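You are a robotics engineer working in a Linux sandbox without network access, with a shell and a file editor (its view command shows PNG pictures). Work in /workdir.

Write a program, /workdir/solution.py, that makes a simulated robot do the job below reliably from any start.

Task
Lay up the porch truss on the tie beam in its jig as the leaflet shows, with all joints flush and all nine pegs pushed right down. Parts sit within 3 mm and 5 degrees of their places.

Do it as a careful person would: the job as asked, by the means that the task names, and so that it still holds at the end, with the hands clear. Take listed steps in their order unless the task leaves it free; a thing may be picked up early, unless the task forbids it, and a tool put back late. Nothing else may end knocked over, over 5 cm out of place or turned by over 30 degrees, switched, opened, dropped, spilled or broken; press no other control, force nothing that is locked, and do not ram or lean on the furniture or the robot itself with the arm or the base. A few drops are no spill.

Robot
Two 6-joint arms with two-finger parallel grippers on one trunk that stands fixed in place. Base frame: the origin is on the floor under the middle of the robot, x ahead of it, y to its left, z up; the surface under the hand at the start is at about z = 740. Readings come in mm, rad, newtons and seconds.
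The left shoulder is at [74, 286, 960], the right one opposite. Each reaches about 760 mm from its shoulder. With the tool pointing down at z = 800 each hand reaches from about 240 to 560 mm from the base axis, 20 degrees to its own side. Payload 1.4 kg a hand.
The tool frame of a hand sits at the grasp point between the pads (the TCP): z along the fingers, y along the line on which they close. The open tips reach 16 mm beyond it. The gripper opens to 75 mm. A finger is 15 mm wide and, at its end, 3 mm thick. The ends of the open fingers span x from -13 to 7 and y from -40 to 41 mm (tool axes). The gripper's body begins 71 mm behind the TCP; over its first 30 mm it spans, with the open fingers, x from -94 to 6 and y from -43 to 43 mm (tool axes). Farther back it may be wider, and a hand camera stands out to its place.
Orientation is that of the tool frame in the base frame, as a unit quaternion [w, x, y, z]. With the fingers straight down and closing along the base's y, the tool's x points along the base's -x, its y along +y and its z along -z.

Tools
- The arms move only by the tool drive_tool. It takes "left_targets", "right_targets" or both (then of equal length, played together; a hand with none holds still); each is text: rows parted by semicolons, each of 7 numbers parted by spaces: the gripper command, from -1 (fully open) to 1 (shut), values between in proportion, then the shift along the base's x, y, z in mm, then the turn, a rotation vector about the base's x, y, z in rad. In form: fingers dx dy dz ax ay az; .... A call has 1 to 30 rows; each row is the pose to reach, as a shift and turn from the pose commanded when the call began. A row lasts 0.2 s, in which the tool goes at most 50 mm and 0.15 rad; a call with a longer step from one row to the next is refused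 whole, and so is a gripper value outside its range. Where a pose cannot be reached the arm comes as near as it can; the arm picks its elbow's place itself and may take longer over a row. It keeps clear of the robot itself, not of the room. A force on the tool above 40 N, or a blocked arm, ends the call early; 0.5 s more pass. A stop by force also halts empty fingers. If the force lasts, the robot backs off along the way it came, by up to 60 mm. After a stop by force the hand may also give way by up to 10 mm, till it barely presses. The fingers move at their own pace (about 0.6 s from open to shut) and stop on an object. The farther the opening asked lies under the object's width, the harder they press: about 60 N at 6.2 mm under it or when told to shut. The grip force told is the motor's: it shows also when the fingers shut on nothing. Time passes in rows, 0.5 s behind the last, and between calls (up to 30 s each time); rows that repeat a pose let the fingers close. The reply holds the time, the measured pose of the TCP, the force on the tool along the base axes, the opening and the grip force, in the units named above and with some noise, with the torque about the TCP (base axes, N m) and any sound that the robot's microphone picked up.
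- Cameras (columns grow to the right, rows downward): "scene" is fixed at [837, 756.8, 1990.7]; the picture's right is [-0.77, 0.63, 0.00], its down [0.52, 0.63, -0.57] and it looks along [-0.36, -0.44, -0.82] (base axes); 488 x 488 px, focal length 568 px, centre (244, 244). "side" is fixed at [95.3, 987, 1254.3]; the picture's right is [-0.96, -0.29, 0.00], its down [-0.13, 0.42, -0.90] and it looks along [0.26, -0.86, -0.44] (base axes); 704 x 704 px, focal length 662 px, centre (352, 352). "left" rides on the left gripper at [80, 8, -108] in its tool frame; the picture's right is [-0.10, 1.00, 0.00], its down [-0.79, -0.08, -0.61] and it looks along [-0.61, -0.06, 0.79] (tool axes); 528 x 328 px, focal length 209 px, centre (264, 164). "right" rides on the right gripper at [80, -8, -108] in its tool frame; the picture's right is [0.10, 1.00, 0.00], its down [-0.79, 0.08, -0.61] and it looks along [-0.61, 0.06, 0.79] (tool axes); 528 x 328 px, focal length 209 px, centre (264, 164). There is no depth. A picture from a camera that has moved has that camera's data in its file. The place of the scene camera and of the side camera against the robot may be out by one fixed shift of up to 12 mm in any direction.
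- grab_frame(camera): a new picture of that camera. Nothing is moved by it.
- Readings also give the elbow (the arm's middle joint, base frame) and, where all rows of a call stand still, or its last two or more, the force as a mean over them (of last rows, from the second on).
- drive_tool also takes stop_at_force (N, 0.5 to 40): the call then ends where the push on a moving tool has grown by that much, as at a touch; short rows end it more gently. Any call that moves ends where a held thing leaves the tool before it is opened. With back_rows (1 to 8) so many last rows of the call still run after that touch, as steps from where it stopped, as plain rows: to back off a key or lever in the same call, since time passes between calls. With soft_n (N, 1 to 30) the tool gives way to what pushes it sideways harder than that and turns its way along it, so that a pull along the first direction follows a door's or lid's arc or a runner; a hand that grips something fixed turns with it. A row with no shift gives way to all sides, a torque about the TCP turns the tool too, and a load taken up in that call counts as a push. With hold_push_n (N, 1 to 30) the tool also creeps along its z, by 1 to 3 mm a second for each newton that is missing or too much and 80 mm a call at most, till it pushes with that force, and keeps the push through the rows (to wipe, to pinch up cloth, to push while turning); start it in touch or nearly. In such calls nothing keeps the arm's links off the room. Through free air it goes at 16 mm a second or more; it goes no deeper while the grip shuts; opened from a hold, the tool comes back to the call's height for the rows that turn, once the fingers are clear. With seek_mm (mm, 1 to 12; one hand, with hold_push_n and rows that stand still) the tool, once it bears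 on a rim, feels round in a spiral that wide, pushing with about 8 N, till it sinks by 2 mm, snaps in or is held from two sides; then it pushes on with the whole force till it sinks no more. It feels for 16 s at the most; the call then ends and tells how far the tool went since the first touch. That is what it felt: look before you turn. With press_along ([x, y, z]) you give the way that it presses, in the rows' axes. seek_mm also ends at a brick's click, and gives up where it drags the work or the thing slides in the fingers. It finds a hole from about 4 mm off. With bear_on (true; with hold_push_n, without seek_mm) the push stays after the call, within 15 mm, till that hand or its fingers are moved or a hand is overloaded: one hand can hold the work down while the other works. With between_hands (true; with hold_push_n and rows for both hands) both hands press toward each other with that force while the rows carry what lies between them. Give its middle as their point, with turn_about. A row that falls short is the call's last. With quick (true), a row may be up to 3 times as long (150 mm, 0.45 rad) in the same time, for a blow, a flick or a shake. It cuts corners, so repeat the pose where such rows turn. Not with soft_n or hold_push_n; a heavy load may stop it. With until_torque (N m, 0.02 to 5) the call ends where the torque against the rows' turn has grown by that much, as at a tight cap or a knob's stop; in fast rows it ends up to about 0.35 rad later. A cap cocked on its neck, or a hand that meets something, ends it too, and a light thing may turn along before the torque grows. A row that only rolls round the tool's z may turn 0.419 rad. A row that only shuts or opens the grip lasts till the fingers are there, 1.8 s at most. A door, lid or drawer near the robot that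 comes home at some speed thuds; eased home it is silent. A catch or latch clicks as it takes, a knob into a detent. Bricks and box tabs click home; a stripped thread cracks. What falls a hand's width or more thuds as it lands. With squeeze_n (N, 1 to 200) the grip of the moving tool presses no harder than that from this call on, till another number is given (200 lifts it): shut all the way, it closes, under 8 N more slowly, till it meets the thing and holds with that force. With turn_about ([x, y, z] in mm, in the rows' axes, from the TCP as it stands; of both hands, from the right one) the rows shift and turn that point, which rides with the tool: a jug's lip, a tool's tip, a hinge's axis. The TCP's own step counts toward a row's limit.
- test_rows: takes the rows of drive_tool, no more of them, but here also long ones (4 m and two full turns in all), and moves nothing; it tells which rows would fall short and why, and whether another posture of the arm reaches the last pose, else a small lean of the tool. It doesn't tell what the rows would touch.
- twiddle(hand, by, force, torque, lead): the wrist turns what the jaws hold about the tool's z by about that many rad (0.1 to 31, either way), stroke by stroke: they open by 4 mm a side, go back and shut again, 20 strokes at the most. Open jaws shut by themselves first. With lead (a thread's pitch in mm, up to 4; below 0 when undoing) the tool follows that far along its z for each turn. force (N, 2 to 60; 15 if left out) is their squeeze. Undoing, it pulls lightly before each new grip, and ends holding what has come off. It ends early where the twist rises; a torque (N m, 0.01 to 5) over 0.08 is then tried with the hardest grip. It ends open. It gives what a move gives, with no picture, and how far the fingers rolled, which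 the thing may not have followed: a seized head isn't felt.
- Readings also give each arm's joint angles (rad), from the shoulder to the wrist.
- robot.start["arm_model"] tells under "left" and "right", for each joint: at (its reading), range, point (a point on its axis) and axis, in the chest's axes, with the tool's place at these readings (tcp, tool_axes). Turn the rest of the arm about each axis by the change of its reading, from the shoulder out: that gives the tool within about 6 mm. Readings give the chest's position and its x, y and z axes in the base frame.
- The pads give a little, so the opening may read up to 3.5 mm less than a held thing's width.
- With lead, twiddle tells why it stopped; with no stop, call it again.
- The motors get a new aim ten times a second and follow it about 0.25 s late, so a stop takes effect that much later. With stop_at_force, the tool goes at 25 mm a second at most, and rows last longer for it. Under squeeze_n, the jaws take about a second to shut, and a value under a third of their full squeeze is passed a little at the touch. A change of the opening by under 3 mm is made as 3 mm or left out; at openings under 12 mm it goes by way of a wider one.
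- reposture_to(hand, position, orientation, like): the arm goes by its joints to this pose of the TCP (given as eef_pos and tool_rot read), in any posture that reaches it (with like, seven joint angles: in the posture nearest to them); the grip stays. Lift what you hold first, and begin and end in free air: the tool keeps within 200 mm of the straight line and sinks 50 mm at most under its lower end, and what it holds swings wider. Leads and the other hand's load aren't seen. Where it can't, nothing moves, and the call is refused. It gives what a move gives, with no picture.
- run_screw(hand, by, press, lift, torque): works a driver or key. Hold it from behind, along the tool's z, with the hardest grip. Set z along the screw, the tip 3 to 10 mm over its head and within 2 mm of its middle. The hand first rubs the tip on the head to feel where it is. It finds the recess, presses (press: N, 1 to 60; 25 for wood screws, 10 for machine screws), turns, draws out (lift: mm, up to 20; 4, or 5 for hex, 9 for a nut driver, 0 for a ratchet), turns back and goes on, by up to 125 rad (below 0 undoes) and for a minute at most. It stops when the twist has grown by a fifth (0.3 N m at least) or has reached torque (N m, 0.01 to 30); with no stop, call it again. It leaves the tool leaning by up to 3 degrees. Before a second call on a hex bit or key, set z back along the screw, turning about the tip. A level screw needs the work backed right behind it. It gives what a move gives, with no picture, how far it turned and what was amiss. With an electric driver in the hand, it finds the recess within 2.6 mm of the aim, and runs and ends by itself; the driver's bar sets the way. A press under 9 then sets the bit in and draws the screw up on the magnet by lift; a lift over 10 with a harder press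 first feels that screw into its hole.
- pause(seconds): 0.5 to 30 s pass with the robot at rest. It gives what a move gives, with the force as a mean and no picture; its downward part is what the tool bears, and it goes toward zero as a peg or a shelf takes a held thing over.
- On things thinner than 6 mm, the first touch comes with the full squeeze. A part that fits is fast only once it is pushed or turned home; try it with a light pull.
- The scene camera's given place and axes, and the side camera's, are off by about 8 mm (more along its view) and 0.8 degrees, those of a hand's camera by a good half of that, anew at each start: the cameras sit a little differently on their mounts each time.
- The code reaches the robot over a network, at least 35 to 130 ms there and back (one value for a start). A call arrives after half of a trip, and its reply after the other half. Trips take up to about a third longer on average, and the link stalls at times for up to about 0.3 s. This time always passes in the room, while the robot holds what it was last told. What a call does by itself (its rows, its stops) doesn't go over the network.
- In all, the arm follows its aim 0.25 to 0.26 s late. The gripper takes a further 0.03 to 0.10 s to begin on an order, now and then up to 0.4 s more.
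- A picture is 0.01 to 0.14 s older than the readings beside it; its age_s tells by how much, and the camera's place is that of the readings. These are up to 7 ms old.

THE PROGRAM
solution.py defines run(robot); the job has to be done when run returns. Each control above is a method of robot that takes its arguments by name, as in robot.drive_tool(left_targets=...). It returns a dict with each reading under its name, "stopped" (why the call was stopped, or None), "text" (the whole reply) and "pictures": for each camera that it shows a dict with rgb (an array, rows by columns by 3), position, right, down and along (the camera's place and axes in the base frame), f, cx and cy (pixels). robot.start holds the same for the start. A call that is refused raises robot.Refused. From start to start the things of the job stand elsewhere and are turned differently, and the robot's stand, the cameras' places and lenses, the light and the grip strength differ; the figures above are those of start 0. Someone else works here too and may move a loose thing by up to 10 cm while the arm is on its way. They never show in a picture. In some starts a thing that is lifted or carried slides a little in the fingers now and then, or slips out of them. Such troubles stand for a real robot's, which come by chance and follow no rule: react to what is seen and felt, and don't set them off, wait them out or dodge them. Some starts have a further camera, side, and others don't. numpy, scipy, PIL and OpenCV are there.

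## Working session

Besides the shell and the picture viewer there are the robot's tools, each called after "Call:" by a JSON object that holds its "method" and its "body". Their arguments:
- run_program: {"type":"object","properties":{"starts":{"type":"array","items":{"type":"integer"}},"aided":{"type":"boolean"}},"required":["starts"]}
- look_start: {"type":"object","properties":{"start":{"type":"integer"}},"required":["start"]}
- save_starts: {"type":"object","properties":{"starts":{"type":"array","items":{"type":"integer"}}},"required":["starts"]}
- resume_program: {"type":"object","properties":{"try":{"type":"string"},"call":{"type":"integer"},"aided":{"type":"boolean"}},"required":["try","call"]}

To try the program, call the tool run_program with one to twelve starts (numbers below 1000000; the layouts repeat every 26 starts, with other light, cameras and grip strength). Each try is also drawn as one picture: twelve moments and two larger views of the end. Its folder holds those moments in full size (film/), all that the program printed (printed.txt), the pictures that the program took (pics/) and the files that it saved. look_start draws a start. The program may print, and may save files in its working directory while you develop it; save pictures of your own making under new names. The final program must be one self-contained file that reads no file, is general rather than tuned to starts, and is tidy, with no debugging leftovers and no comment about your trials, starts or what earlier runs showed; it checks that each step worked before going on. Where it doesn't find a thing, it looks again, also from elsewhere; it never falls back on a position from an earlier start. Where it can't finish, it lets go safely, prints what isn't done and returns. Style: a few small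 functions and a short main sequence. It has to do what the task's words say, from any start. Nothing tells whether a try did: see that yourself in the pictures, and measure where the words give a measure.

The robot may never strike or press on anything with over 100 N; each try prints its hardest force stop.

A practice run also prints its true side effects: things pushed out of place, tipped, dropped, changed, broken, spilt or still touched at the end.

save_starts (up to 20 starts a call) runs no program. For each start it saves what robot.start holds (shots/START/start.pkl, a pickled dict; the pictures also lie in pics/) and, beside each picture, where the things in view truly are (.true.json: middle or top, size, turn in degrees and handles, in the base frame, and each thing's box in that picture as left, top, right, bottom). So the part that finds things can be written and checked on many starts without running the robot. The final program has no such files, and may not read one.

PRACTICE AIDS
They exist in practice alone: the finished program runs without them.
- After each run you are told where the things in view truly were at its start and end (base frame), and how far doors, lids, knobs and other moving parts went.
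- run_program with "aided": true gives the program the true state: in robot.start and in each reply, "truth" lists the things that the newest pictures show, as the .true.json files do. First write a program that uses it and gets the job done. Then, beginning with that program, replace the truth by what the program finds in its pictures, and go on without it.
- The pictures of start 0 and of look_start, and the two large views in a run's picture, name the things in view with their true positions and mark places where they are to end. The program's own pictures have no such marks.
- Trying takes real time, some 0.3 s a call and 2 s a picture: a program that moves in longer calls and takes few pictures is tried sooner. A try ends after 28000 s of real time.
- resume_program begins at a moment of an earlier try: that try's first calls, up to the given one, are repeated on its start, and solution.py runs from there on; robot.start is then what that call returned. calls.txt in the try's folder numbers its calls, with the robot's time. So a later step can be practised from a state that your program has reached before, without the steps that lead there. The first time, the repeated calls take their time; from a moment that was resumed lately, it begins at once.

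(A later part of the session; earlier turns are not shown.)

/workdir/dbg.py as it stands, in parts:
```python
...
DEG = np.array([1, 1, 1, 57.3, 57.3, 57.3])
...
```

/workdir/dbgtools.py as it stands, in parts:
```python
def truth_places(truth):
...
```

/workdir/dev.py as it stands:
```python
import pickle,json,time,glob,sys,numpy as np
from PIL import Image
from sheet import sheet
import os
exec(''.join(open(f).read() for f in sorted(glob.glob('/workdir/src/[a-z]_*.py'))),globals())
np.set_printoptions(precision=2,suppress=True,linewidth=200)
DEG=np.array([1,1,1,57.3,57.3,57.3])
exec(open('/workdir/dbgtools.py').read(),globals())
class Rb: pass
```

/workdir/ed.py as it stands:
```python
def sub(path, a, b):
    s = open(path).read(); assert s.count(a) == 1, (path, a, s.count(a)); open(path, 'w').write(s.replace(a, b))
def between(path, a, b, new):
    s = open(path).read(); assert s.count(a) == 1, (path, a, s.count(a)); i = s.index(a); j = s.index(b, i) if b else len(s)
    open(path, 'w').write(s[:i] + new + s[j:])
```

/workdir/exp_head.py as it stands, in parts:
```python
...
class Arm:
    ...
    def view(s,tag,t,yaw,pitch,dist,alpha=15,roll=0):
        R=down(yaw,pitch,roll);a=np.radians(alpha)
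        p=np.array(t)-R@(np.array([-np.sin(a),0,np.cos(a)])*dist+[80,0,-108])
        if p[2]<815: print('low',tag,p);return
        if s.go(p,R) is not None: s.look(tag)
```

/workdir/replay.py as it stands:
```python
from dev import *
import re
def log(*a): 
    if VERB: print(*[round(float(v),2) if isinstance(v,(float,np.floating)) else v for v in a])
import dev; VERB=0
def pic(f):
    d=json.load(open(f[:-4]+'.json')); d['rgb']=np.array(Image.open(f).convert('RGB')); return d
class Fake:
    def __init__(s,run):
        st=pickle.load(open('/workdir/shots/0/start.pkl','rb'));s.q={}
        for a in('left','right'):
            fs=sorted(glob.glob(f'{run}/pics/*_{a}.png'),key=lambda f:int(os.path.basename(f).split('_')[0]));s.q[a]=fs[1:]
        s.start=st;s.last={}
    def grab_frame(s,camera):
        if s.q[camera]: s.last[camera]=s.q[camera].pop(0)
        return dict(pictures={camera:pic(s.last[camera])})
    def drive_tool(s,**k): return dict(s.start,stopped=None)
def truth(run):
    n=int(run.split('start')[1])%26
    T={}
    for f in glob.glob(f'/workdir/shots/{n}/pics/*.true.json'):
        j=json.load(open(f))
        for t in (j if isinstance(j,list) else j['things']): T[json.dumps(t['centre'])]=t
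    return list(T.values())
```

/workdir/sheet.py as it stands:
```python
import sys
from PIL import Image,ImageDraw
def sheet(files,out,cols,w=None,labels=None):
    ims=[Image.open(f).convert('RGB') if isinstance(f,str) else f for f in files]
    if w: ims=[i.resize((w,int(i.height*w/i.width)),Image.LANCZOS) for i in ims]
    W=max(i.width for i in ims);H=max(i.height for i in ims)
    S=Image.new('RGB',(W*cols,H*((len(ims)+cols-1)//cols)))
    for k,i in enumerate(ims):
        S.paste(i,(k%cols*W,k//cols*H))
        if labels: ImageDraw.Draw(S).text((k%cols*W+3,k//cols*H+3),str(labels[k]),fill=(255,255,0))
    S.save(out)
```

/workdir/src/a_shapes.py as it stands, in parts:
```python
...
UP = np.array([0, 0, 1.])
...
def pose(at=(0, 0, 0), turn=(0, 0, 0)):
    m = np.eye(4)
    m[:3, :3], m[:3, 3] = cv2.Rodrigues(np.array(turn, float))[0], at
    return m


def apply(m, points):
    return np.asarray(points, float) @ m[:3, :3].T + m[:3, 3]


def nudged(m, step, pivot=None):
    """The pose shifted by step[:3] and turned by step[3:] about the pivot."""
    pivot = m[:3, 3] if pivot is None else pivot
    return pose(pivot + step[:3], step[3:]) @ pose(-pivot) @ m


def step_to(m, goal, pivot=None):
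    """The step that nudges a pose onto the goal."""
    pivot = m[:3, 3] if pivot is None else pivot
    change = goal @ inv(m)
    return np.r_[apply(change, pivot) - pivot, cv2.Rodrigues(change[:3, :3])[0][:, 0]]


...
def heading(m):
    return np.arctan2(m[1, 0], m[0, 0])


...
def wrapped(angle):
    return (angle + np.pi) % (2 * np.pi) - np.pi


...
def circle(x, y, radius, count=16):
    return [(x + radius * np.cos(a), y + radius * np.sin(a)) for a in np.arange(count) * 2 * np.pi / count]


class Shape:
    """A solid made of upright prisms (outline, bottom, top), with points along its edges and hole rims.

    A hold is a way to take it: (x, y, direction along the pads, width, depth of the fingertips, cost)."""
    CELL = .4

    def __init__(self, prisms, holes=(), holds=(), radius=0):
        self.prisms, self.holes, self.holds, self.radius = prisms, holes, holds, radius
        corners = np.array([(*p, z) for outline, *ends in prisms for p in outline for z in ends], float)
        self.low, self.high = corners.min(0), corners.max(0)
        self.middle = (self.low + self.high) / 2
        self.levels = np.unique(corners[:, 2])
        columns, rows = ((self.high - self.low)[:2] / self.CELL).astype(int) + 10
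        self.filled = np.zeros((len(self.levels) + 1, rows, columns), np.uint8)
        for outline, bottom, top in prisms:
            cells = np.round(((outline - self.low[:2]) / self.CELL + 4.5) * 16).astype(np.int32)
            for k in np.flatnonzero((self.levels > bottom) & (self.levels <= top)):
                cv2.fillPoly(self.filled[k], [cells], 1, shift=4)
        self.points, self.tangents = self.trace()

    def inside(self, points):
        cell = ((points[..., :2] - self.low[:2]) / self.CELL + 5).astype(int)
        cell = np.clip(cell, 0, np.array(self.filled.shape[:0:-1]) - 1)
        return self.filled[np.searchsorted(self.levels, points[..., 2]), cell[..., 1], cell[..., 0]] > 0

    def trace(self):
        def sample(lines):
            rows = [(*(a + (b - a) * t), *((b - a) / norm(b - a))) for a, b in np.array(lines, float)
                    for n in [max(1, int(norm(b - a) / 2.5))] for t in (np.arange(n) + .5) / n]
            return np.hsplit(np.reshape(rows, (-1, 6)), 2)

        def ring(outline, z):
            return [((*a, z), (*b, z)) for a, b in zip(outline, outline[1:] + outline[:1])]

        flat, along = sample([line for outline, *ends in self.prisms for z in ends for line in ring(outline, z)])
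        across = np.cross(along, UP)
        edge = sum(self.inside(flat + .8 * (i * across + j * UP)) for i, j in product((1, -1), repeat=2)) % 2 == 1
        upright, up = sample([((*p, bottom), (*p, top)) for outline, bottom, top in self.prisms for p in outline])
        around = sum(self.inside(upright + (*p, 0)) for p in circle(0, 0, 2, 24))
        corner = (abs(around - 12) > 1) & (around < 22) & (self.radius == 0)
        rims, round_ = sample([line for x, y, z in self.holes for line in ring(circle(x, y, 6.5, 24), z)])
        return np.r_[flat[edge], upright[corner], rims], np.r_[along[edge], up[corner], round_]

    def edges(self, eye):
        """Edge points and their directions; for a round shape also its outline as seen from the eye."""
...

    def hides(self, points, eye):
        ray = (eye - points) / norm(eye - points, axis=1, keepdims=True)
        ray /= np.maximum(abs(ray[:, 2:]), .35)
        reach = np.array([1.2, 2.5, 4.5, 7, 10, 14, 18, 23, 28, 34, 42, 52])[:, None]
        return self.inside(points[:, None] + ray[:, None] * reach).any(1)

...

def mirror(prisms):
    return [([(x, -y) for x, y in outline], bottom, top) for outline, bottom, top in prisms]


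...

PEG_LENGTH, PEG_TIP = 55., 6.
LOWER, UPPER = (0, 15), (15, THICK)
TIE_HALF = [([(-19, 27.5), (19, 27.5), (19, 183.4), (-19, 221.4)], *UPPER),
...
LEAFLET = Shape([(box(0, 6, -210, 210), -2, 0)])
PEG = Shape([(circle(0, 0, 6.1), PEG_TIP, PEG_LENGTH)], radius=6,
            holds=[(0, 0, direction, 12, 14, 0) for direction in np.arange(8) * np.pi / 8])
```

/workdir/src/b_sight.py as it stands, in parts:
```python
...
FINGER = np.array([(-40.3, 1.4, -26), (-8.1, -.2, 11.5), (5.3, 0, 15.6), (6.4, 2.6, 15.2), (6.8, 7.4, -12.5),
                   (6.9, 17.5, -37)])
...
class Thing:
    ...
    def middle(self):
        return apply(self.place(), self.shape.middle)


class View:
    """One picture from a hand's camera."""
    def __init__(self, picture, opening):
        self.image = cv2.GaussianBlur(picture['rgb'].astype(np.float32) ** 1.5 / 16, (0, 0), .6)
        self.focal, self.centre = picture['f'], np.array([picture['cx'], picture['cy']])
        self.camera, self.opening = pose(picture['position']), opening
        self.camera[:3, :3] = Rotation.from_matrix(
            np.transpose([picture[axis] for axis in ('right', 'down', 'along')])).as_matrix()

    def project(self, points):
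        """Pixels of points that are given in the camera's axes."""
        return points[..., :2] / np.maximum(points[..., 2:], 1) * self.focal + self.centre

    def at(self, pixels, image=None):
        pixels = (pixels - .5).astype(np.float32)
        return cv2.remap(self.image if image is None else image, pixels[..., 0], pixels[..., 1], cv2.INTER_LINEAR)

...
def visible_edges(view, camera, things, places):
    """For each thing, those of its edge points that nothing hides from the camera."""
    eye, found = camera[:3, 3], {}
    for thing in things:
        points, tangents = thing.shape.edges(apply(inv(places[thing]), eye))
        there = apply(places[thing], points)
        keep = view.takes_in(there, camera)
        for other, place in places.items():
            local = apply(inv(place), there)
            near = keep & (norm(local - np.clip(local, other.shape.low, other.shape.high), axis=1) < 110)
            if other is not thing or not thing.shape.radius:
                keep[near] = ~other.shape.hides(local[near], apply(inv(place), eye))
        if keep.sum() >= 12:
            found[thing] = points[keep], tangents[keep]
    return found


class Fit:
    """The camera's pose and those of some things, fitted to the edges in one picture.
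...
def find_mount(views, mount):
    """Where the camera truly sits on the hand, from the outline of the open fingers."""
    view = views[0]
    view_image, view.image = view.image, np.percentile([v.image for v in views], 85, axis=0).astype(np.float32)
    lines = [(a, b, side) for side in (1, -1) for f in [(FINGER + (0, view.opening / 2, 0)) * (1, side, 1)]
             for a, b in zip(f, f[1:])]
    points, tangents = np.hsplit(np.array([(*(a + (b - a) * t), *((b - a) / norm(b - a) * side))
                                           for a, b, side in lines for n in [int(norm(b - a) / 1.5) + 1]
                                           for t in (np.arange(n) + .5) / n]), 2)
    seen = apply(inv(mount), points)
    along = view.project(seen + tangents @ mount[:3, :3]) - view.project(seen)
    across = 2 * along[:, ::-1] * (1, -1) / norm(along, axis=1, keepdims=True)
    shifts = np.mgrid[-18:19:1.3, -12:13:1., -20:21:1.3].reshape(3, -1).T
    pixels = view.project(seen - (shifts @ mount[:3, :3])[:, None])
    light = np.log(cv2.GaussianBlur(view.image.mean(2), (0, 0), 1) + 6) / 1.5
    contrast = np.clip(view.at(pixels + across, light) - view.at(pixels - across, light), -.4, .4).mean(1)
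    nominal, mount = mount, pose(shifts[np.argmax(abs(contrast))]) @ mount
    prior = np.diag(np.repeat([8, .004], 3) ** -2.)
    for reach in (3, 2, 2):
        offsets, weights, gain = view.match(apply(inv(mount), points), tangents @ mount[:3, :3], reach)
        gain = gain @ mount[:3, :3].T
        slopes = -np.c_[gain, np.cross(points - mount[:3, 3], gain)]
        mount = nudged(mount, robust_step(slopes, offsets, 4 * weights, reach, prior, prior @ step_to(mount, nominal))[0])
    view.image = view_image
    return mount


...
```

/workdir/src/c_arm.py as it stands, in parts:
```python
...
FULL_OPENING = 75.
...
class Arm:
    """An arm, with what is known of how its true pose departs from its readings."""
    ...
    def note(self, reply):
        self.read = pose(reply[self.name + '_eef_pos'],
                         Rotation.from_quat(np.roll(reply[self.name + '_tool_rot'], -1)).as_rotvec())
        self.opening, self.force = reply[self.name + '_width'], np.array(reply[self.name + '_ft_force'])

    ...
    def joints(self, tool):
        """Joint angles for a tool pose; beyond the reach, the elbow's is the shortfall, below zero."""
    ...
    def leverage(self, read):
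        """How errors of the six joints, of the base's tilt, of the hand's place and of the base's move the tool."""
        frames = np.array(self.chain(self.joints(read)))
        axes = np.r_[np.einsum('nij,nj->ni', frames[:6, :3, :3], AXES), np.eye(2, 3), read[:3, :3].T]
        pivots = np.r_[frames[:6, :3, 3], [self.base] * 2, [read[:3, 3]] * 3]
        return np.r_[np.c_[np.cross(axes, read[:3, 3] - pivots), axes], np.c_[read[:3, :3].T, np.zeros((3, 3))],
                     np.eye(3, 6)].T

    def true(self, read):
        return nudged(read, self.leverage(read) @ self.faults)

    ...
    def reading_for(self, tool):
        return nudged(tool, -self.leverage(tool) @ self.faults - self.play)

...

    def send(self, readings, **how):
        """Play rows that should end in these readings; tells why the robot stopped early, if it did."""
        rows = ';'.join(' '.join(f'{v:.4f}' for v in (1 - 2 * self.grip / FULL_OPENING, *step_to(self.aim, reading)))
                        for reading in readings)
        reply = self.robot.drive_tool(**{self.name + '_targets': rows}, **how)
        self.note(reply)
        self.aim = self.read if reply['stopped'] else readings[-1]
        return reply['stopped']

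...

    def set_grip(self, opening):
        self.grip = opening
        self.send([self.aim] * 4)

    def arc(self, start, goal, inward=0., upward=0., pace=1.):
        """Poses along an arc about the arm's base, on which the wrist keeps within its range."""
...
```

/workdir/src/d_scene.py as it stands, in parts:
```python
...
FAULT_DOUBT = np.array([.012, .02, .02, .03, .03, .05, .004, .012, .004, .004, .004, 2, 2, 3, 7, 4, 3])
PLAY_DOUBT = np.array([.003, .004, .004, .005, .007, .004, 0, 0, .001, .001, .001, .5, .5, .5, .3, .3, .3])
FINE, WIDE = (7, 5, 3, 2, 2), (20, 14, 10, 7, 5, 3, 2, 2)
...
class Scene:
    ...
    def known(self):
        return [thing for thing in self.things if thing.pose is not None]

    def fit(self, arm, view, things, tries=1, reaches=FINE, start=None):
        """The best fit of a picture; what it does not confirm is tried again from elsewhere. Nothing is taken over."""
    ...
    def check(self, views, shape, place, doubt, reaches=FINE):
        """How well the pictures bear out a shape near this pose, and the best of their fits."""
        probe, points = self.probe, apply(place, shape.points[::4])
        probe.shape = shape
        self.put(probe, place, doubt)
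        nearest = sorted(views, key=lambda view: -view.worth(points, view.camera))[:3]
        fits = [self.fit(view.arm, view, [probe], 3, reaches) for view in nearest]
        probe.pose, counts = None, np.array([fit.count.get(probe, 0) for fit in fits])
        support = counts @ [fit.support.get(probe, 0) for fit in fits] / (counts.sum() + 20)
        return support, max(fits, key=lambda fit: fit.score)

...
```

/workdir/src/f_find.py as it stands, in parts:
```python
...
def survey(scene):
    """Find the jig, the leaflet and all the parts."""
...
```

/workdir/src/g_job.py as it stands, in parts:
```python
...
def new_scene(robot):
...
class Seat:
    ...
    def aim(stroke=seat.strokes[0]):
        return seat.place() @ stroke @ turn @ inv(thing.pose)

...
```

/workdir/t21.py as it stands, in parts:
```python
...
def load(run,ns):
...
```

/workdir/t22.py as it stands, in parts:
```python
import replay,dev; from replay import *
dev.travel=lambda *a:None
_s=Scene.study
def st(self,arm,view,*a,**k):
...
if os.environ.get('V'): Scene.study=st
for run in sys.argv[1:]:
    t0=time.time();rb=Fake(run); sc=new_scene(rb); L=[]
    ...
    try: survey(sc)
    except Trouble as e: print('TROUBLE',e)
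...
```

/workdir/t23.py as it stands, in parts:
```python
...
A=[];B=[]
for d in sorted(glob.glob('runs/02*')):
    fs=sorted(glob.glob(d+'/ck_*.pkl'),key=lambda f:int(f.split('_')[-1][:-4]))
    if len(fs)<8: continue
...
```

```bash
cd /workdir; sed -i "s#st=pickle.load(open('/workdir/shots/0/start.pkl','rb'));s.q={}#st=pickle.load(open('/workdir/shots/'+run.split('start')[1]+'/start.pkl','rb'));s.q={}#" replay.py; sleep 5; V=1 python t22.py runs/021_start60
```

```text
TROUBLE the cleat was not found
runs/021_start60 43 s jig 0.85 611.78 l0/.1/.9 l0/.2/.9 l0/.2/.8 l1/.3/.9 l2/.6/.9 l1/.5/.8 l1/.2/.7 l1/.2/1.0 l1/.3/.8 l0/.0/.0 l0/.0/.0 l0/.0/.0 jig 0.86 582.91 r0/.1/.9 r1/.1/.9 r1/.2/.9 r1/.3/.9 r0/.1/1.0 r1/.3/.9 r1/.3/.7 r0/.2/.9 r1/.1/.8 r0/.0/.0 r0/.0/.0 r0/.0/.0 hint king po 0.86 found king po 0.86 hint right r 0.83 found right r 0.83 hint left ra 0.36 l6/1.2/1.0 l2/.2/.8 found left ra 0.66 hint peg rac 0.86 found peg rac 0.86 hint left st 0.90 r0/.1/.8 r1/.3/.8 found left st 0.88 hint right s 0.86 r0/.0/.0 r1/.3/.0 found right s 0.83 hint cleat 0.63 l1/.5/.0 l1/.4/.0 found cleat 0.82 hint cleat 0.53 l5/1.0/.0 l4/.7/.8 found cleat 0.51 hint cleat 0.32 r0/.1/.7 r0/.0/.0 found cleat 0.19 hint cleat 0.34 r0/.0/.0 r0/.1/.0 found cleat 0.28 hint cleat 0.30 r1/.1/.0 r1/.3/.0 found cleat 0.26
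[ 0.75  0.5  -0.26  2.57  1.3  -0.29 -0.13 -0.14  0.19  0.18 -0.07  0.19  0.52 -1.1   0.26  0.68 -1.26]
```

```bash
cd /workdir; cat > t24.py <<'EOF'
import replay,dev; from replay import *
dev.travel=lambda *a:None; dev.log=lambda *a:None
VS=[];_p=Arm.picture
def p(s): v=_p(s); VS.append(v); return v
Arm.picture=p
run=sys.argv[1]; rb=Fake(run); sc=new_scene(rb)
try: survey(sc)
except Trouble as e: pass
arm=sc.arms[0]; rows=[]
for k,v in enumerate(VS):
    if v.arm is not arm: continue
    things=[t for t in sc.known() if t.name!='peg']
    sp=np.diag(np.r_[[8,8,8,.03,.03,.03],np.tile([1,1,.1,.001,.001,.003],len(things))]**2)
    sp[6:12,6:12]*=1e-2
    f=max((Fit(v,arm,things,[],sp,np.r_[s,np.zeros(6*len(things))],WIDE) for s in [np.zeros(6),step_to(arm.true(v.read),v.camera@inv(arm.mount))]),key=lambda f:f.score)
    e=f.change[:6]; J=arm.joints(v.read); ax=arm.leverage(v.read)[3:,:6]
    print(k,'J',np.degrees(J).round(),'err',(e*DEG).round(1),'j4,5,6',np.degrees(solve(ax[:,3:],e[3:])).round(1),' '.join(f'{t.name[0]}{t.name.split()[-1][:2]}{f.support[t]:.1f}' for t in f.edges))
print(arm.faults*np.r_[[57.3]*11,[1]*6], step_to(arm.nominal_mount,arm.mount)*DEG)
EOF
python t24.py runs/021_start60 | sed 's/  */ /g; s/0\././g'; python t24.py runs/020_start34 | tail -1
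```

```text
0 J [-43. 28. 63. 96. 4. -29.] err [ 3.7 .4 -1.4 -.2 -.3 .2] j4,5,6 [-.4 -.1 -.2] jji.9 kpo.8 lra.9 ccl.7
1 J [-52. 41. 54. 91. 2. -15.] err [ 5.3 1.3 -1. -.1 -.3 .5] j4,5,6 [-.3 -.1 -.5] jji.9 lra.7
2 J [-39. 29. 67. 89. -2. 24.] err [ 3.1 .4 -.9 -.2 -.1 .3] j4,5,6 [-.2 .2 -.3] jji.8 lra.8 ccl.9
3 J [-31. 5. 38. 92. -. -1.] err [ 3.2 1.3 -.3 -.1 -. . ] j4,5,6 [-.1 .1 -. ] jji.9 pra.9 lra.9 rra.9 ccl.8
4 J [-6. 5. 38. 93. -. -.] err [-1.6 -3.1 -.6 -.1 .2 -.3] j4,5,6 [.2 .1 .3] jji.9 kpo.9 lra.8 rra.8 ccl.9
5 J [-11. 23. 69. 95. . -.] err [ 2.5 1.4 -1.6 -.3 -.3 .4] j4,5,6 [-.4 .3 -.4] jji.8 kpo.9 lra.9 ccl.9
6 J [ 8. 5. 96. 8. -6. 85.] err [ .1 -1.2 -2.4 -.4 -.4 -.1] j4,5,6 [-.4 .4 .1] jji.7 kpo.9 lra.9 ccl.9
7 J [16. 46. 44. 89. -1. 11.] err [ 1.8 -3.2 -. -.6 .7 -.4] j4,5,6 [.8 .4 .4] jji.6 kpo.9 lra.8 ccl.8
8 J [ 11. 1. 9. 82. 5. -69.] err [ 3.2 2.5 -1.5 -.3 -.1 .3] j4,5,6 [-. .3 -.3] jji.8 kpo.8 lra.9 ccl.9
9 J [41. 47. 43. 95. -1. 14.] err [ 3.5 -2.5 -1.3 -.3 -.5 . ] j4,5,6 [-.2 .6 . ] kpo.9 lra.9 ccl.8
10 J [ 51. 26. 69. 9. 3. -28.] err [ 2.9 -.8 -2.5 -.3 -.5 -. ] j4,5,6 [-.1 .5 .1] kpo.9
11 J [55. 22. 73. 91. . -.] err [ 3.8 -1.8 -2.8 -.4 -.5 -. ] j4,5,6 [.1 .6 .1] kpo.8 lra.9 ccl.9
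24 J [-11. 62. 27. 91. 2. -4.] err [-6.6 -4.8 .1 -.1 .2 -.6] j4,5,6 [.2 .1 .6] jji1.0 kpo.8 lra.9 ccl.8
25 J [-14. 42. 62. 75. 16. 107.] err [ 1.5 2. .5 . -.3 .2] j4,5,6 [-.3 -.1 -.2] jji.8 lra.8 rra.8
30 J [-3. 53. 43. 75. -2. -2.] err [-1.3 -1.1 .5 -.2 .4 -.1] j4,5,6 [.4 .2 . ] jji.9 kpo.9 lra.8 ccl.8
31 J [ 4. 45. 57. 7. -7. -54.] err [ 2.2 .5 .1 -.5 .2 -.2] j4,5,6 [.2 .5 .1] kpo.9 lra.9 ccl.9
32 J [ -9. 58. 32. 83. -8. -68.] err [-5.3 -4.1 .1 -.3 .4 -.6] j4,5,6 [.3 .4 .6] kpo.8 lra1.0 ccl.8
33 J [-23. 58. 33. 81. 2. 67.] err [-5.2 -.9 -.2 .3 .4 -.2] j4,5,6 [ .5 -.1 .3] jji.9 lra.9
[ .52 .57 -.3 4.42 2.23 -.83 -.03 -.1 .04 .04 -.02 .38 1.03 -3.29 1.79 2.71 -3.79] [-3.4 .12 2.82 .18 .14 -.13]
[ 0.87  0.27  1.12  3.61  2.37 -0.19 -0.14 -0.5   0.07  0.03 -0.    0.37  0.13 -0.37  6.65  1.45 -0.34] [ 1.15 -0.46  1.05 -0.3   0.18  0.21]
```

```bash
cd /workdir; cat >> t24.py <<'EOF'
T=truth_places(json.load(open(f"shots/{run.split('start')[1]}/pics/000_scene.true.json"))['things'])
print('jig',sc.jig.pose[:3,3],np.degrees(heading(sc.jig.pose)))
for t,n in zip(sc.things[1:],('post','rack','rafterL','rafterR','strutL','strutR','cleat0','cleat1')):
    if t.pose is not None: print(n,(t.middle()-apply(T[n],t.shape.middle))[:2].round(1),np.degrees(wrapped(heading(t.pose)-heading(T[n]))).round(1),end='; ')
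print()
# camera against the true places only
for t,n in zip(sc.things[1:],('post','rack','rafterL','rafterR','strutL','strutR','cleat0','cleat1')): t.pose=T[n]
arm.faults[14:]=0
for k,v in enumerate(VS):
    if v.arm is not arm: continue
    things=[sc.post,sc.rafters[0]]+sc.cleats
    sp=np.diag(np.r_[[18,18,8,.03,.03,.03],np.tile([.05,.05,.05,.001,.001,.005],len(things))]**2)
    f=max((Fit(v,arm,things,[],sp,np.r_[s,0,0,0,0,0,np.zeros(6*len(things))],WIDE) for s in (0,6,12,18)),key=lambda f:f.score)
    sc.jig.pose=pose((285,-60,749)); sp=np.diag(np.r_[[1e-3]*6,[9,9,.1,.001,.001,.001]]**2); sp[:6,:6]*=1
    class A: mount=arm.mount; true=lambda r:f.camera@inv(arm.mount)
    g=Fit(v,A,[sc.jig],[],sp,np.zeros(12),WIDE)
    print(k,(f.change[:6]*DEG).round(1),' '.join(f'{f.support[t]:.1f}' for t in f.edges),'jig',g.change[6:8].round(1),round(g.support.get(sc.jig,0),1))
EOF
python t24.py runs/021_start60 | tail -20 | sed 's/  */ /g; s/\([^0-9]\)0\./\1./g'
```

```text
jig [272.36 -59.27 749.02] .36791701371483787
post [-13.3 .7] -.2; rack [-9.8 2.7] -89.7; rafterL [-12.4 1.4] .4; rafterR [-10.4 1.9] .1; strutL [-8.3 .6] 1.2; strutR [-6.7 2. ] -.1; cleat1 [-58.6 103.2] -17.9; 
0 [18.3 1.1 -5.6 -. -.4 -.1] .8 .9 .7 jig [-.1 -1. ] .9
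1 [19.9 1.5 -4.4 . -.2 .4] .7 .8 jig [-.3 -1.3] .9
2 [18.1 2.2 -4.9 -.3 -. -.1] .8 .9 .8 jig [-.7 -.1] .8
3 [17.4 2.4 -4.4 -.1 -.2 -.4] .9 .8 .7 jig [-.9 . ] .9
4 [13. -1.7 -4. -.1 .1 -.4] .9 .8 .9 .8 jig [-.7 -.1] .9
5 [17.9 2.9 -5.2 -.3 -.4 .2] .9 .9 .9 .8 jig [-.5 -.3] .8
6 [15.6 1.1 -6.2 -.6 -.5 -. ] .9 .9 .8 jig [ .1 -.8] .7
7 [16.2 -.5 -3.6 -.3 -.1 -.4] .9 .9 .8 .8 jig [-.6 -.6] 1.0
8 [17.9 2.7 -5.5 .1 -.4 .2] .8 .9 .9 .9 jig [-.2 -.5] .8
9 [19. .4 -5.3 -.5 -.5 -.1] .9 .9 .8 .5 jig [. .] 0
10 [17.8 .8 -6.2 -.2 -.5 .1] .9 jig [. .] 0
11 [19.1 1.3 -6.7 -.6 -.5 -.2] .8 .9 .9 jig [. .] 0
24 [ 7.5 -3.7 -3.5 -. . -.8] .8 .9 .8 .9 jig [-.6 . ] 1.0
25 [15.7 2.8 -3.4 .1 -.6 .3] .8 .8 jig [ .3 -1. ] .8
30 [13.5 .2 -3. -.1 .4 -.3] .9 .8 .8 .8 jig [-.5 -.4] .9
31 [17.4 1.8 -3.2 -.4 .1 -.2] .8 .9 .9 jig [. .] 0
32 [ 8.7 -3.2 -3.4 -.1 .2 -.9] .8 1.0 .7 .9 jig [. .] 0
33 [ 9. .2 -4.3 .1 .1 -.2] .9 .9 jig [ .2 -.9] .8
```

View /workdir/runs/021_start60/film.png

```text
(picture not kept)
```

```bash
cd /workdir; cat > t25.py <<'EOF'
from dev import *
import matplotlib; matplotlib.use('Agg'); import matplotlib.pyplot as plt
rb=Rb();rb.start=pickle.load(open('/workdir/shots/0/start.pkl','rb'))
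runs=[d for d in sorted(glob.glob('runs/02*')) if len(glob.glob(d+'/ck_*'))>8]
fig,ax=plt.subplots(4,len(runs),figsize=(18,8),sharex=True,sharey=True); DATA=[]
for c,d in enumerate(runs):
    ck=pickle.load(open(max(glob.glob(d+'/ck_*.pkl'),key=lambda f:int(f.split('_')[-1][:-4])),'rb')); sc=new_scene(rb)
    for a,v in zip(sc.arms,ck['arms']): a.__dict__.update(v)
    js=sorted(glob.glob(d+'/pics/*_left.json')+glob.glob(d+'/pics/*_right.json'),key=lambda f:int(os.path.basename(f).split('_')[0]))[2:]
    R=[]
    for n,j in enumerate(js):
        if not os.path.exists(f'{d}/view{n:03d}.pkl'): continue
        p=json.load(open(j)); k=int('right' in os.path.basename(j)); a=sc.arms[k]; cam=pose(p['position']); cam[:3,:3]=Rotation.from_matrix(np.transpose([p[x] for x in ('right','down','along')])).as_matrix()
        read=cam@inv(a.nominal_mount); V=pickle.load(open(f'{d}/view{n:03d}.pkl','rb')); e=step_to(a.true(read),V[4]@inv(a.mount)); J=a.joints(read)
        if norm(e[:3])<30 and n>=24: R.append((k,*J,*(pose(turn=-UP*J[0])[:3,:3]@e[:3]),*(pose(turn=-UP*J[0])[:3,:3]@e[3:])))
    R=np.array(R); DATA.append(R)
    for k in (0,1):
        r=R[R[:,0]==k]
        for i in (0,1): ax[2*k+i,c].plot(np.degrees(r[:,3]),r[:,7+i],'.',ms=3); ax[2*k+i,c].grid(True)
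    ax[0,c].set_title(d[5:])
for i,l in enumerate(('L radial','L tang','R radial','R tang')): ax[i,0].set_ylabel(l)
plt.ylim(-12,12); plt.tight_layout(); plt.savefig('v/a.png',dpi=80)
EOF
python t25.py 2>&1 | tail -3
```

```text
    import matplotlib; matplotlib.use('Agg'); import matplotlib.pyplot as plt
    ^^^^^^^^^^^^^^^^^
ModuleNotFoundError: No module named 'matplotlib'
```

```bash
cd /workdir; python - <<'EOF'
s=open('t25.py').read()
s=s.replace("import matplotlib; matplotlib.use('Agg'); import matplotlib.pyplot as plt\n","").replace("fig,ax=plt.subplots(4,len(runs),figsize=(18,8),sharex=True,sharey=True); ","")
s=s[:s.index("    for k in (0,1):\n        r=R")]+'''    print(d[5:],' | '.join(' '.join(f'{np.median(x[:,7]):.0f},{np.median(x[:,8]):.0f}' if len(x) else '-' for lo,hi in ((0,35),(35,45),(45,60),(60,150)) for x in [R[(R[:,0]==k)&(np.degrees(R[:,3])>lo)&(np.degrees(R[:,3])<=hi)]])+f' max {norm(R[R[:,0]==k][:,7:10],axis=1).max():.0f} rms {R[R[:,0]==k][:,7:10].std(0).round(1)}' for k in (0,1)))
'''
open('t25.py','w').write(s)
EOF
python t25.py 2>&1 | tail -12
```

```text
020_start29 -1,1 -1,2 -1,-0 -0,0 max 2 rms [0.5 0.9 0.6] | -0,1 -0,1 -0,0 -0,-0 max 3 rms [0.5 1.  0.5]
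020_start30 0,-1 -1,2 -1,1 -0,0 max 3 rms [0.8 1.  0.8] | -1,1 -0,-0 -0,-0 -0,-0 max 3 rms [0.7 1.  0.7]
020_start32 - -1,-0 -0,0 -0,0 max 2 rms [0.4 0.7 0.5] | - -1,-0 -1,0 -0,-0 max 3 rms [0.7 0.9 0.6]
021_start33 -1,-1 -1,1 -0,0 -0,-0 max 2 rms [0.6 0.8 0.7] | -1,-1 -1,0 -0,0 -0,-1 max 3 rms [0.7 1.2 0.7]
021_start36 -1,-0 -0,-1 -1,0 0,0 max 2 rms [0.6 0.9 0.7] | -1,1 -1,-0 -0,-0 -0,-0 max 3 rms [0.5 0.9 0.5]
021_start37 1,2 -1,0 -1,1 -0,0 max 7 rms [0.8 1.3 1.7] | -1,0 -1,1 -0,-0 0,-0 max 3 rms [0.5 0.8 0.7]
021_start39 0,-0 -0,0 0,-1 -0,0 max 2 rms [0.7 0.8 0.6] | -0,2 -1,2 -1,-1 -0,-0 max 4 rms [0.7 1.3 0.7]
021_start42 -2,-0 -1,1 -1,1 0,-0 max 3 rms [1.  1.  0.5] | -0,2 -1,1 -0,0 0,-0 max 2 rms [0.4 0.8 0.6]
021_start44 0,-0 -1,-0 -1,0 0,-0 max 2 rms [0.5 0.7 0.5] | -1,-0 -1,-0 -0,-0 0,-0 max 2 rms [0.6 0.7 0.6]
```

```bash
cd /workdir; python - <<'EOF'
import pickle,glob,numpy as np
from PIL import Image
from sheet import sheet
ims=[];L=[]
for run in ('021_start42','021_start33','021_start36','020_start29'):
    out=[]
    for f in sorted(glob.glob(f'runs/{run}/view*.pkl')):
        im,free,fo,c,cam,pl=pickle.load(open(f,'rb'))
        for i,m,ok in pl:
            if 9<=i<18 and m[2,3]>790: out.append((f,im,m[2,3]))
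    for f,im,z in out[1::len(out)//3][:3]:
        ims.append(Image.fromarray((255*(im/255)**.7).astype('u1')).crop((204,60,324,240)).resize((360,540),Image.BICUBIC)); L.append(f[9:-4])
sheet(ims,'v/a.png',6,w=260,labels=L)
EOF
```

```text
(no output)
```

View /workdir/v/a.png

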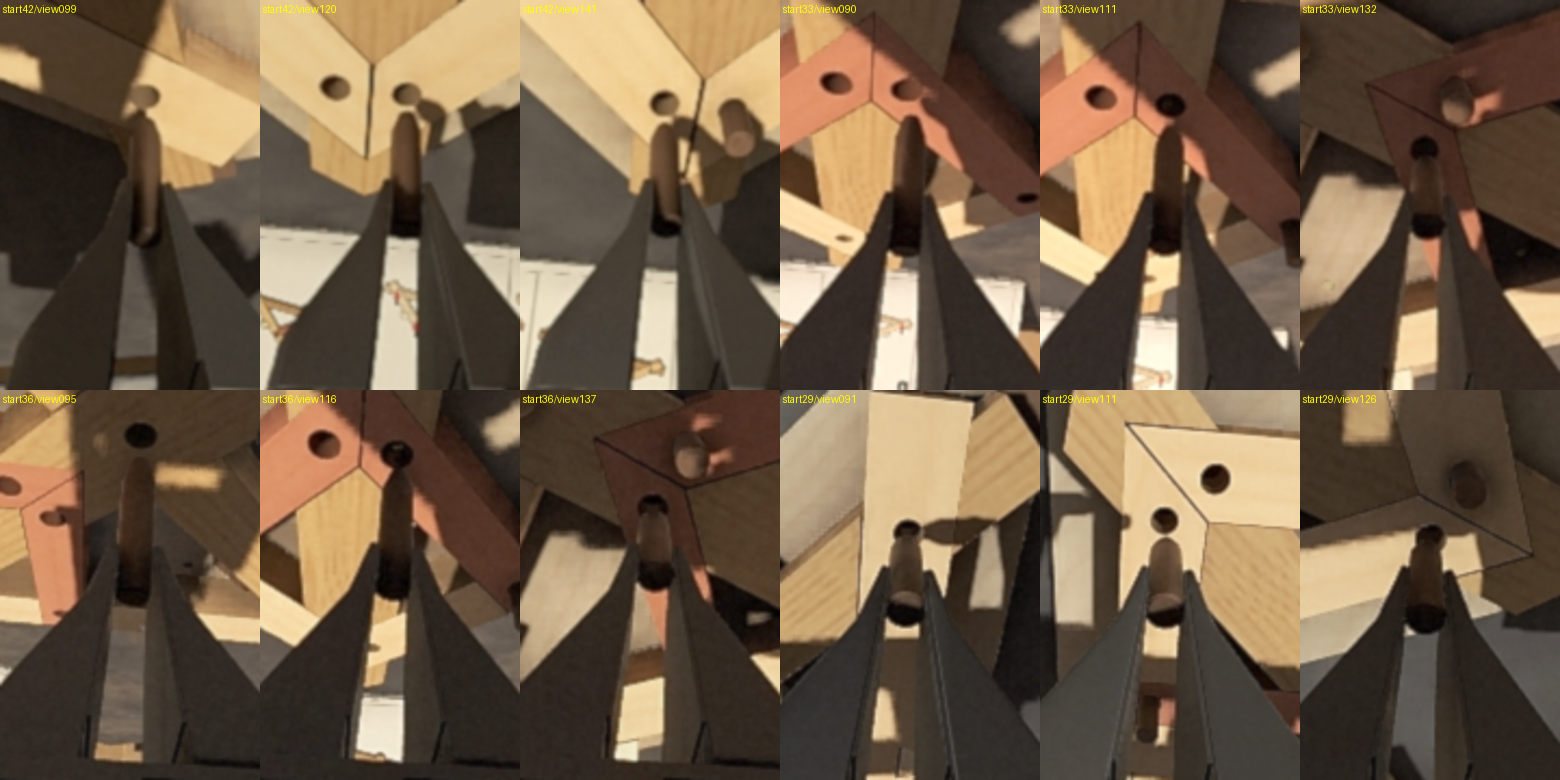

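```bash
cd /workdir; cat > t26.py <<'EOF'
from dev import *
ims=[]
for f in ('021_start42/view099','021_start42/view120','021_start42/view141','021_start33/view111','021_start33/view090','020_start29/view111'):
    im,free,fo,c,cam,pl=pickle.load(open(f'runs/{f}.pkl','rb'))
    v=View.__new__(View);v.image=im.astype('f');v.free,v.focal,v.centre=free,fo,c
    m=[m for i,m,ok in pl if 9<=i<18 and m[2,3]>790][0]; eye=apply(inv(m),cam[:3,3]); side=np.cross(eye,UP)/norm(eye[:2])
    g=np.array([[s*side+z*UP for s in np.arange(-12,12,.1)] for z in np.arange(62,-10,-.1)])
    r=(255*(np.clip(v.at(v.project(apply(inv(cam)@m,g))),0,255)/255)**.6).astype('u1')
    for z in (0,5,10,15,55): r[int((62-z)*10),::6]=(0,255,0)
    r[::6,[60,95,145,180]]=(0,255,255); ims.append(Image.fromarray(r)); print(np.degrees(np.arctan2(norm(eye[:2]),eye[2])).round(),end=' ')
sheet(ims,'v/a.png',6,w=220)
EOF
python t26.py
```

```text
42.0 41.0 34.0 43.0 51.0 20.0 
```

View /workdir/v/a.png

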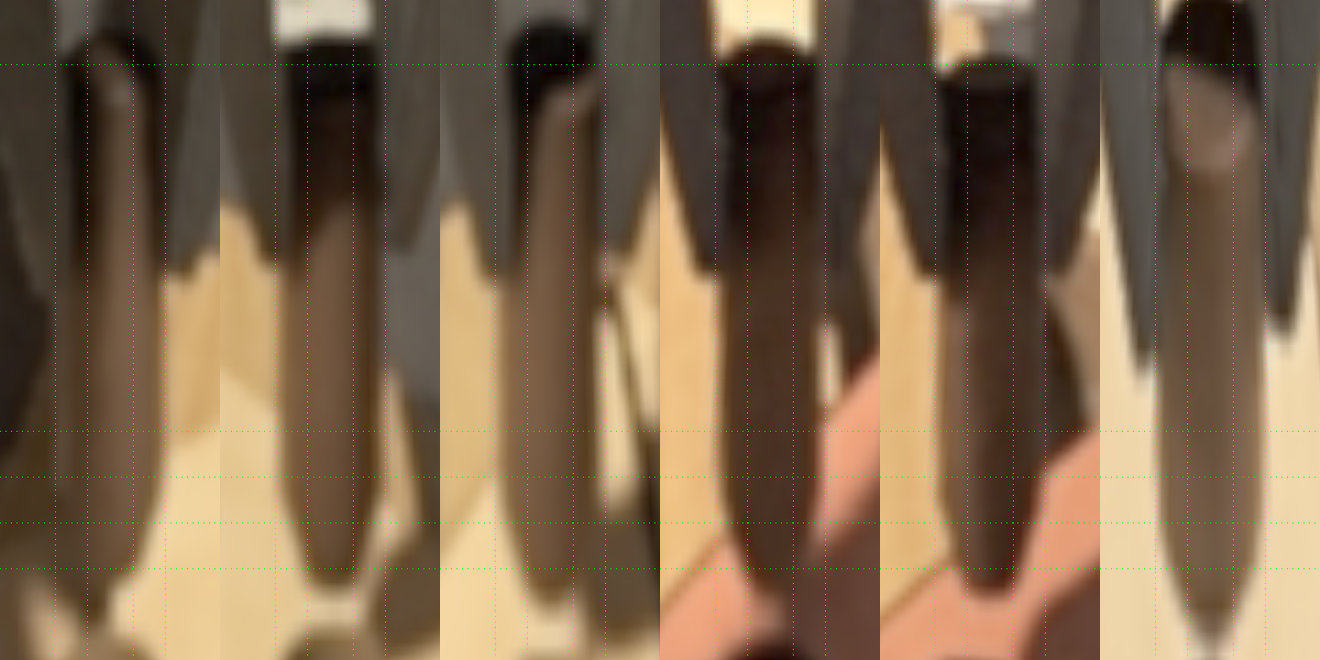

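```bash
cd /workdir; python - <<'EOF'
from ed import *
A='src/a_shapes.py'
between(A, '    def trace(self):', '    def hides(', '''    def trace(self):
        flat, along = sampled([ring(outline, z) for outline, *ends in self.prisms for z in ends], 2.5)
        across = np.cross(along, UP)
        edge = sum(self.inside(flat + .8 * (i * across + j * UP)) for i, j in product((1, -1), repeat=2)) % 2 == 1
        upright, up = sampled([[(*p, bottom), (*p, top)] for outline, bottom, top in self.prisms for p in outline], 2.5)
        around = sum(self.inside(upright + (*p, 0)) for p in circle(0, 0, 2, 24))
        corner = (abs(around - 12) > 1) & (around < 22)
        rims, round_ = sampled([ring(circle(x, y, 6.5, 24), z) for x, y, z in self.holes], 2.5)
        return np.r_[flat[edge], upright[corner], rims], np.r_[along[edge], up[corner], round_]

    def edges(self, eye):
        """Edge points and their directions, as seen from the eye."""
        return self.points, self.tangents

''')
sub(A, '''class Shape:
''', '''def ring(outline, z):
    return [(*p, z) for p in outline + outline[:1]]


def sampled(lines, spacing):
    """Points along some broken lines, and the direction at each."""
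    rows = [(*(a + (b - a) * t), *((b - a) / norm(b - a))) for line in map(np.array, lines) for a, b in zip(line, line[1:])
            for n in [max(1, int(norm(b - a) / spacing))] for t in (np.arange(n) + .5) / n]
    return np.hsplit(np.reshape(rows, (-1, 6)), 2)


class Shape:
''')
sub(A, '''    CELL = .4

    def __init__(self, prisms, holes=(), holds=(), radius=0):
        self.prisms, self.holes, self.holds, self.radius = prisms, holes, holds, radius
''', '''    CELL = .4

    def __init__(self, prisms, holes=(), holds=()):
        self.prisms, self.holes, self.holds = prisms, holes, holds
''')
sub(A, "        self.middle = (self.low + self.high) / 2\n", "        self.middle, self.size = (self.low + self.high) / 2, norm(self.high - self.low)\n")
sub(A, '''def mirror(prisms):''', '''class Peg(Shape):
    """A round peg that stands on its pointed end. Its outline turns to face the eye."""

    def trace(self):
        tip = [(3 * np.sin(a), 3 * np.cos(a), 0) for a in np.linspace(0, np.pi, 9)]
        return sampled([ring(circle(0, 0, 6), 55), [(0, 6, 55), (0, 6, 8), *tip, (0, -6, 8), (0, -6, 55)]], 1.4)

    def edges(self, eye):
        turn = pose(turn=UP * np.arctan2(eye[1], eye[0]))
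        return apply(turn, self.points), apply(turn, self.tangents)

    def hides(self, points, eye):
        return super().hides(points, eye) & (norm(points[:, :2], axis=1) > 6.5)


def mirror(prisms):''')
sub(A, "PEG_LENGTH, PEG_TIP = 55., 6.\n", "")
between(A, "PEG = Shape(", "\n\n\n", "") if False else None
s=open(A).read(); i=s.index("PEG = Shape("); open(A,'w').write(s[:i]+"PEG = Peg([(circle(0, 0, 6.1), 4, 55)], holds=[(0, 0, direction, 12, 14, 0) for direction in np.arange(8) * np.pi / 8])\n")
B='src/b_sight.py'
sub(B, '''            if other is not thing or not thing.shape.radius:
                keep[near] = ~other.shape.hides(local[near], apply(inv(place), eye))
''', '''            keep[near] = ~other.shape.hides(local[near], apply(inv(place), eye))
''')
between(B, "    lines = [(a, b, side) for side", "    seen = apply(inv(mount), points)", '''    finger = FINGER + (0, view.opening / 2, 0)
    points, tangents = sampled([finger, finger[::-1] * (1, -1, 1)], 1.4)
''')
C='src/c_arm.py'
between(C, "    def send(self", "    def set_grip(", '''    def send(self, readings):
        """Play rows that should end in these readings; tells why the arm did not get there, if it did not."""
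        rows = ';'.join(' '.join(f'{v:.4f}' for v in (1 - 2 * self.grip / FULL_OPENING, *step_to(self.aim, reading)))
                        for reading in readings)
        reply = self.robot.drive_tool(**{self.name + '_targets': rows})
        self.note(reply)
        short = norm(step_to(self.read, readings[-1]) * np.repeat((1, 280), 3)) > 35
        self.aim = self.read if reply['stopped'] or short else readings[-1]
        return reply['stopped'] or short and 'it fell short'

    def follow(self, path, trim=1.):
        """Go along true poses, making up the share `trim` of what the hand fell short of its last aim."""
        self.aim = nudged(self.aim, trim * step_to(self.aim, self.read))
        readings = [self.reading_for(tool) for tool in path]
        for k in range(0, len(path), 22):
            if stopped := self.send(readings[k:k + 22]):
                return stopped

    def move(self, goal, pace=.5, trim=1.):
        """Go on to a pose near by."""
        return self.follow(self.arc(nudged(self.true(self.aim), self.play), goal, pace=pace), trim)

''')
D='src/d_scene.py'
sub(D, ".5, .5, .5, .3, .3, .3])", ".5, .5, .5, 1, 1, .5])")
sub(D, "        fits = [self.fit(view.arm, view, [probe], 3, reaches) for view in nearest]\n",
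'''        fits = [self.fit(view.arm, view, [probe], 3, reaches, np.r_[view.play(), np.zeros(6)]) for view in nearest]
''')
sub(B, "    def project(self, points):", '''    def play(self):
        """The step from where the arm should have been to where this picture is known to be taken."""
        return step_to(self.arm.true(self.read), self.camera @ inv(self.arm.mount))

    def project(self, points):''')
EOF
grep -n "radius" src/[e-g]*.py | cut -c1-170
```

```text
src/e_plan.py:71:            product(shape.holds, (0, np.pi), (0, .15, .3, .45, .6, -.15, -.3), (0,) if shape.radius else (0, .17, -.17, .34, -.34))]
src/e_plan.py:90:    relief, grips, round_ = Relief(scene, [thing]), grips_on(scene.arms, thing.shape), thing.shape.radius
src/f_find.py:5:# Where each hand looks from at first: swing, radius, height, lean, twist. The last is also where it waits.
src/f_find.py:133:    for radius in (60, 130):
src/f_find.py:134:        views += close_views(scene, np.array([(*p, middle[2]) for p in circle(*middle[:2], radius)]))
src/g_job.py:75:    return Seat(lambda: place, PEG_STROKES if shape.radius else SET_DOWN)
```

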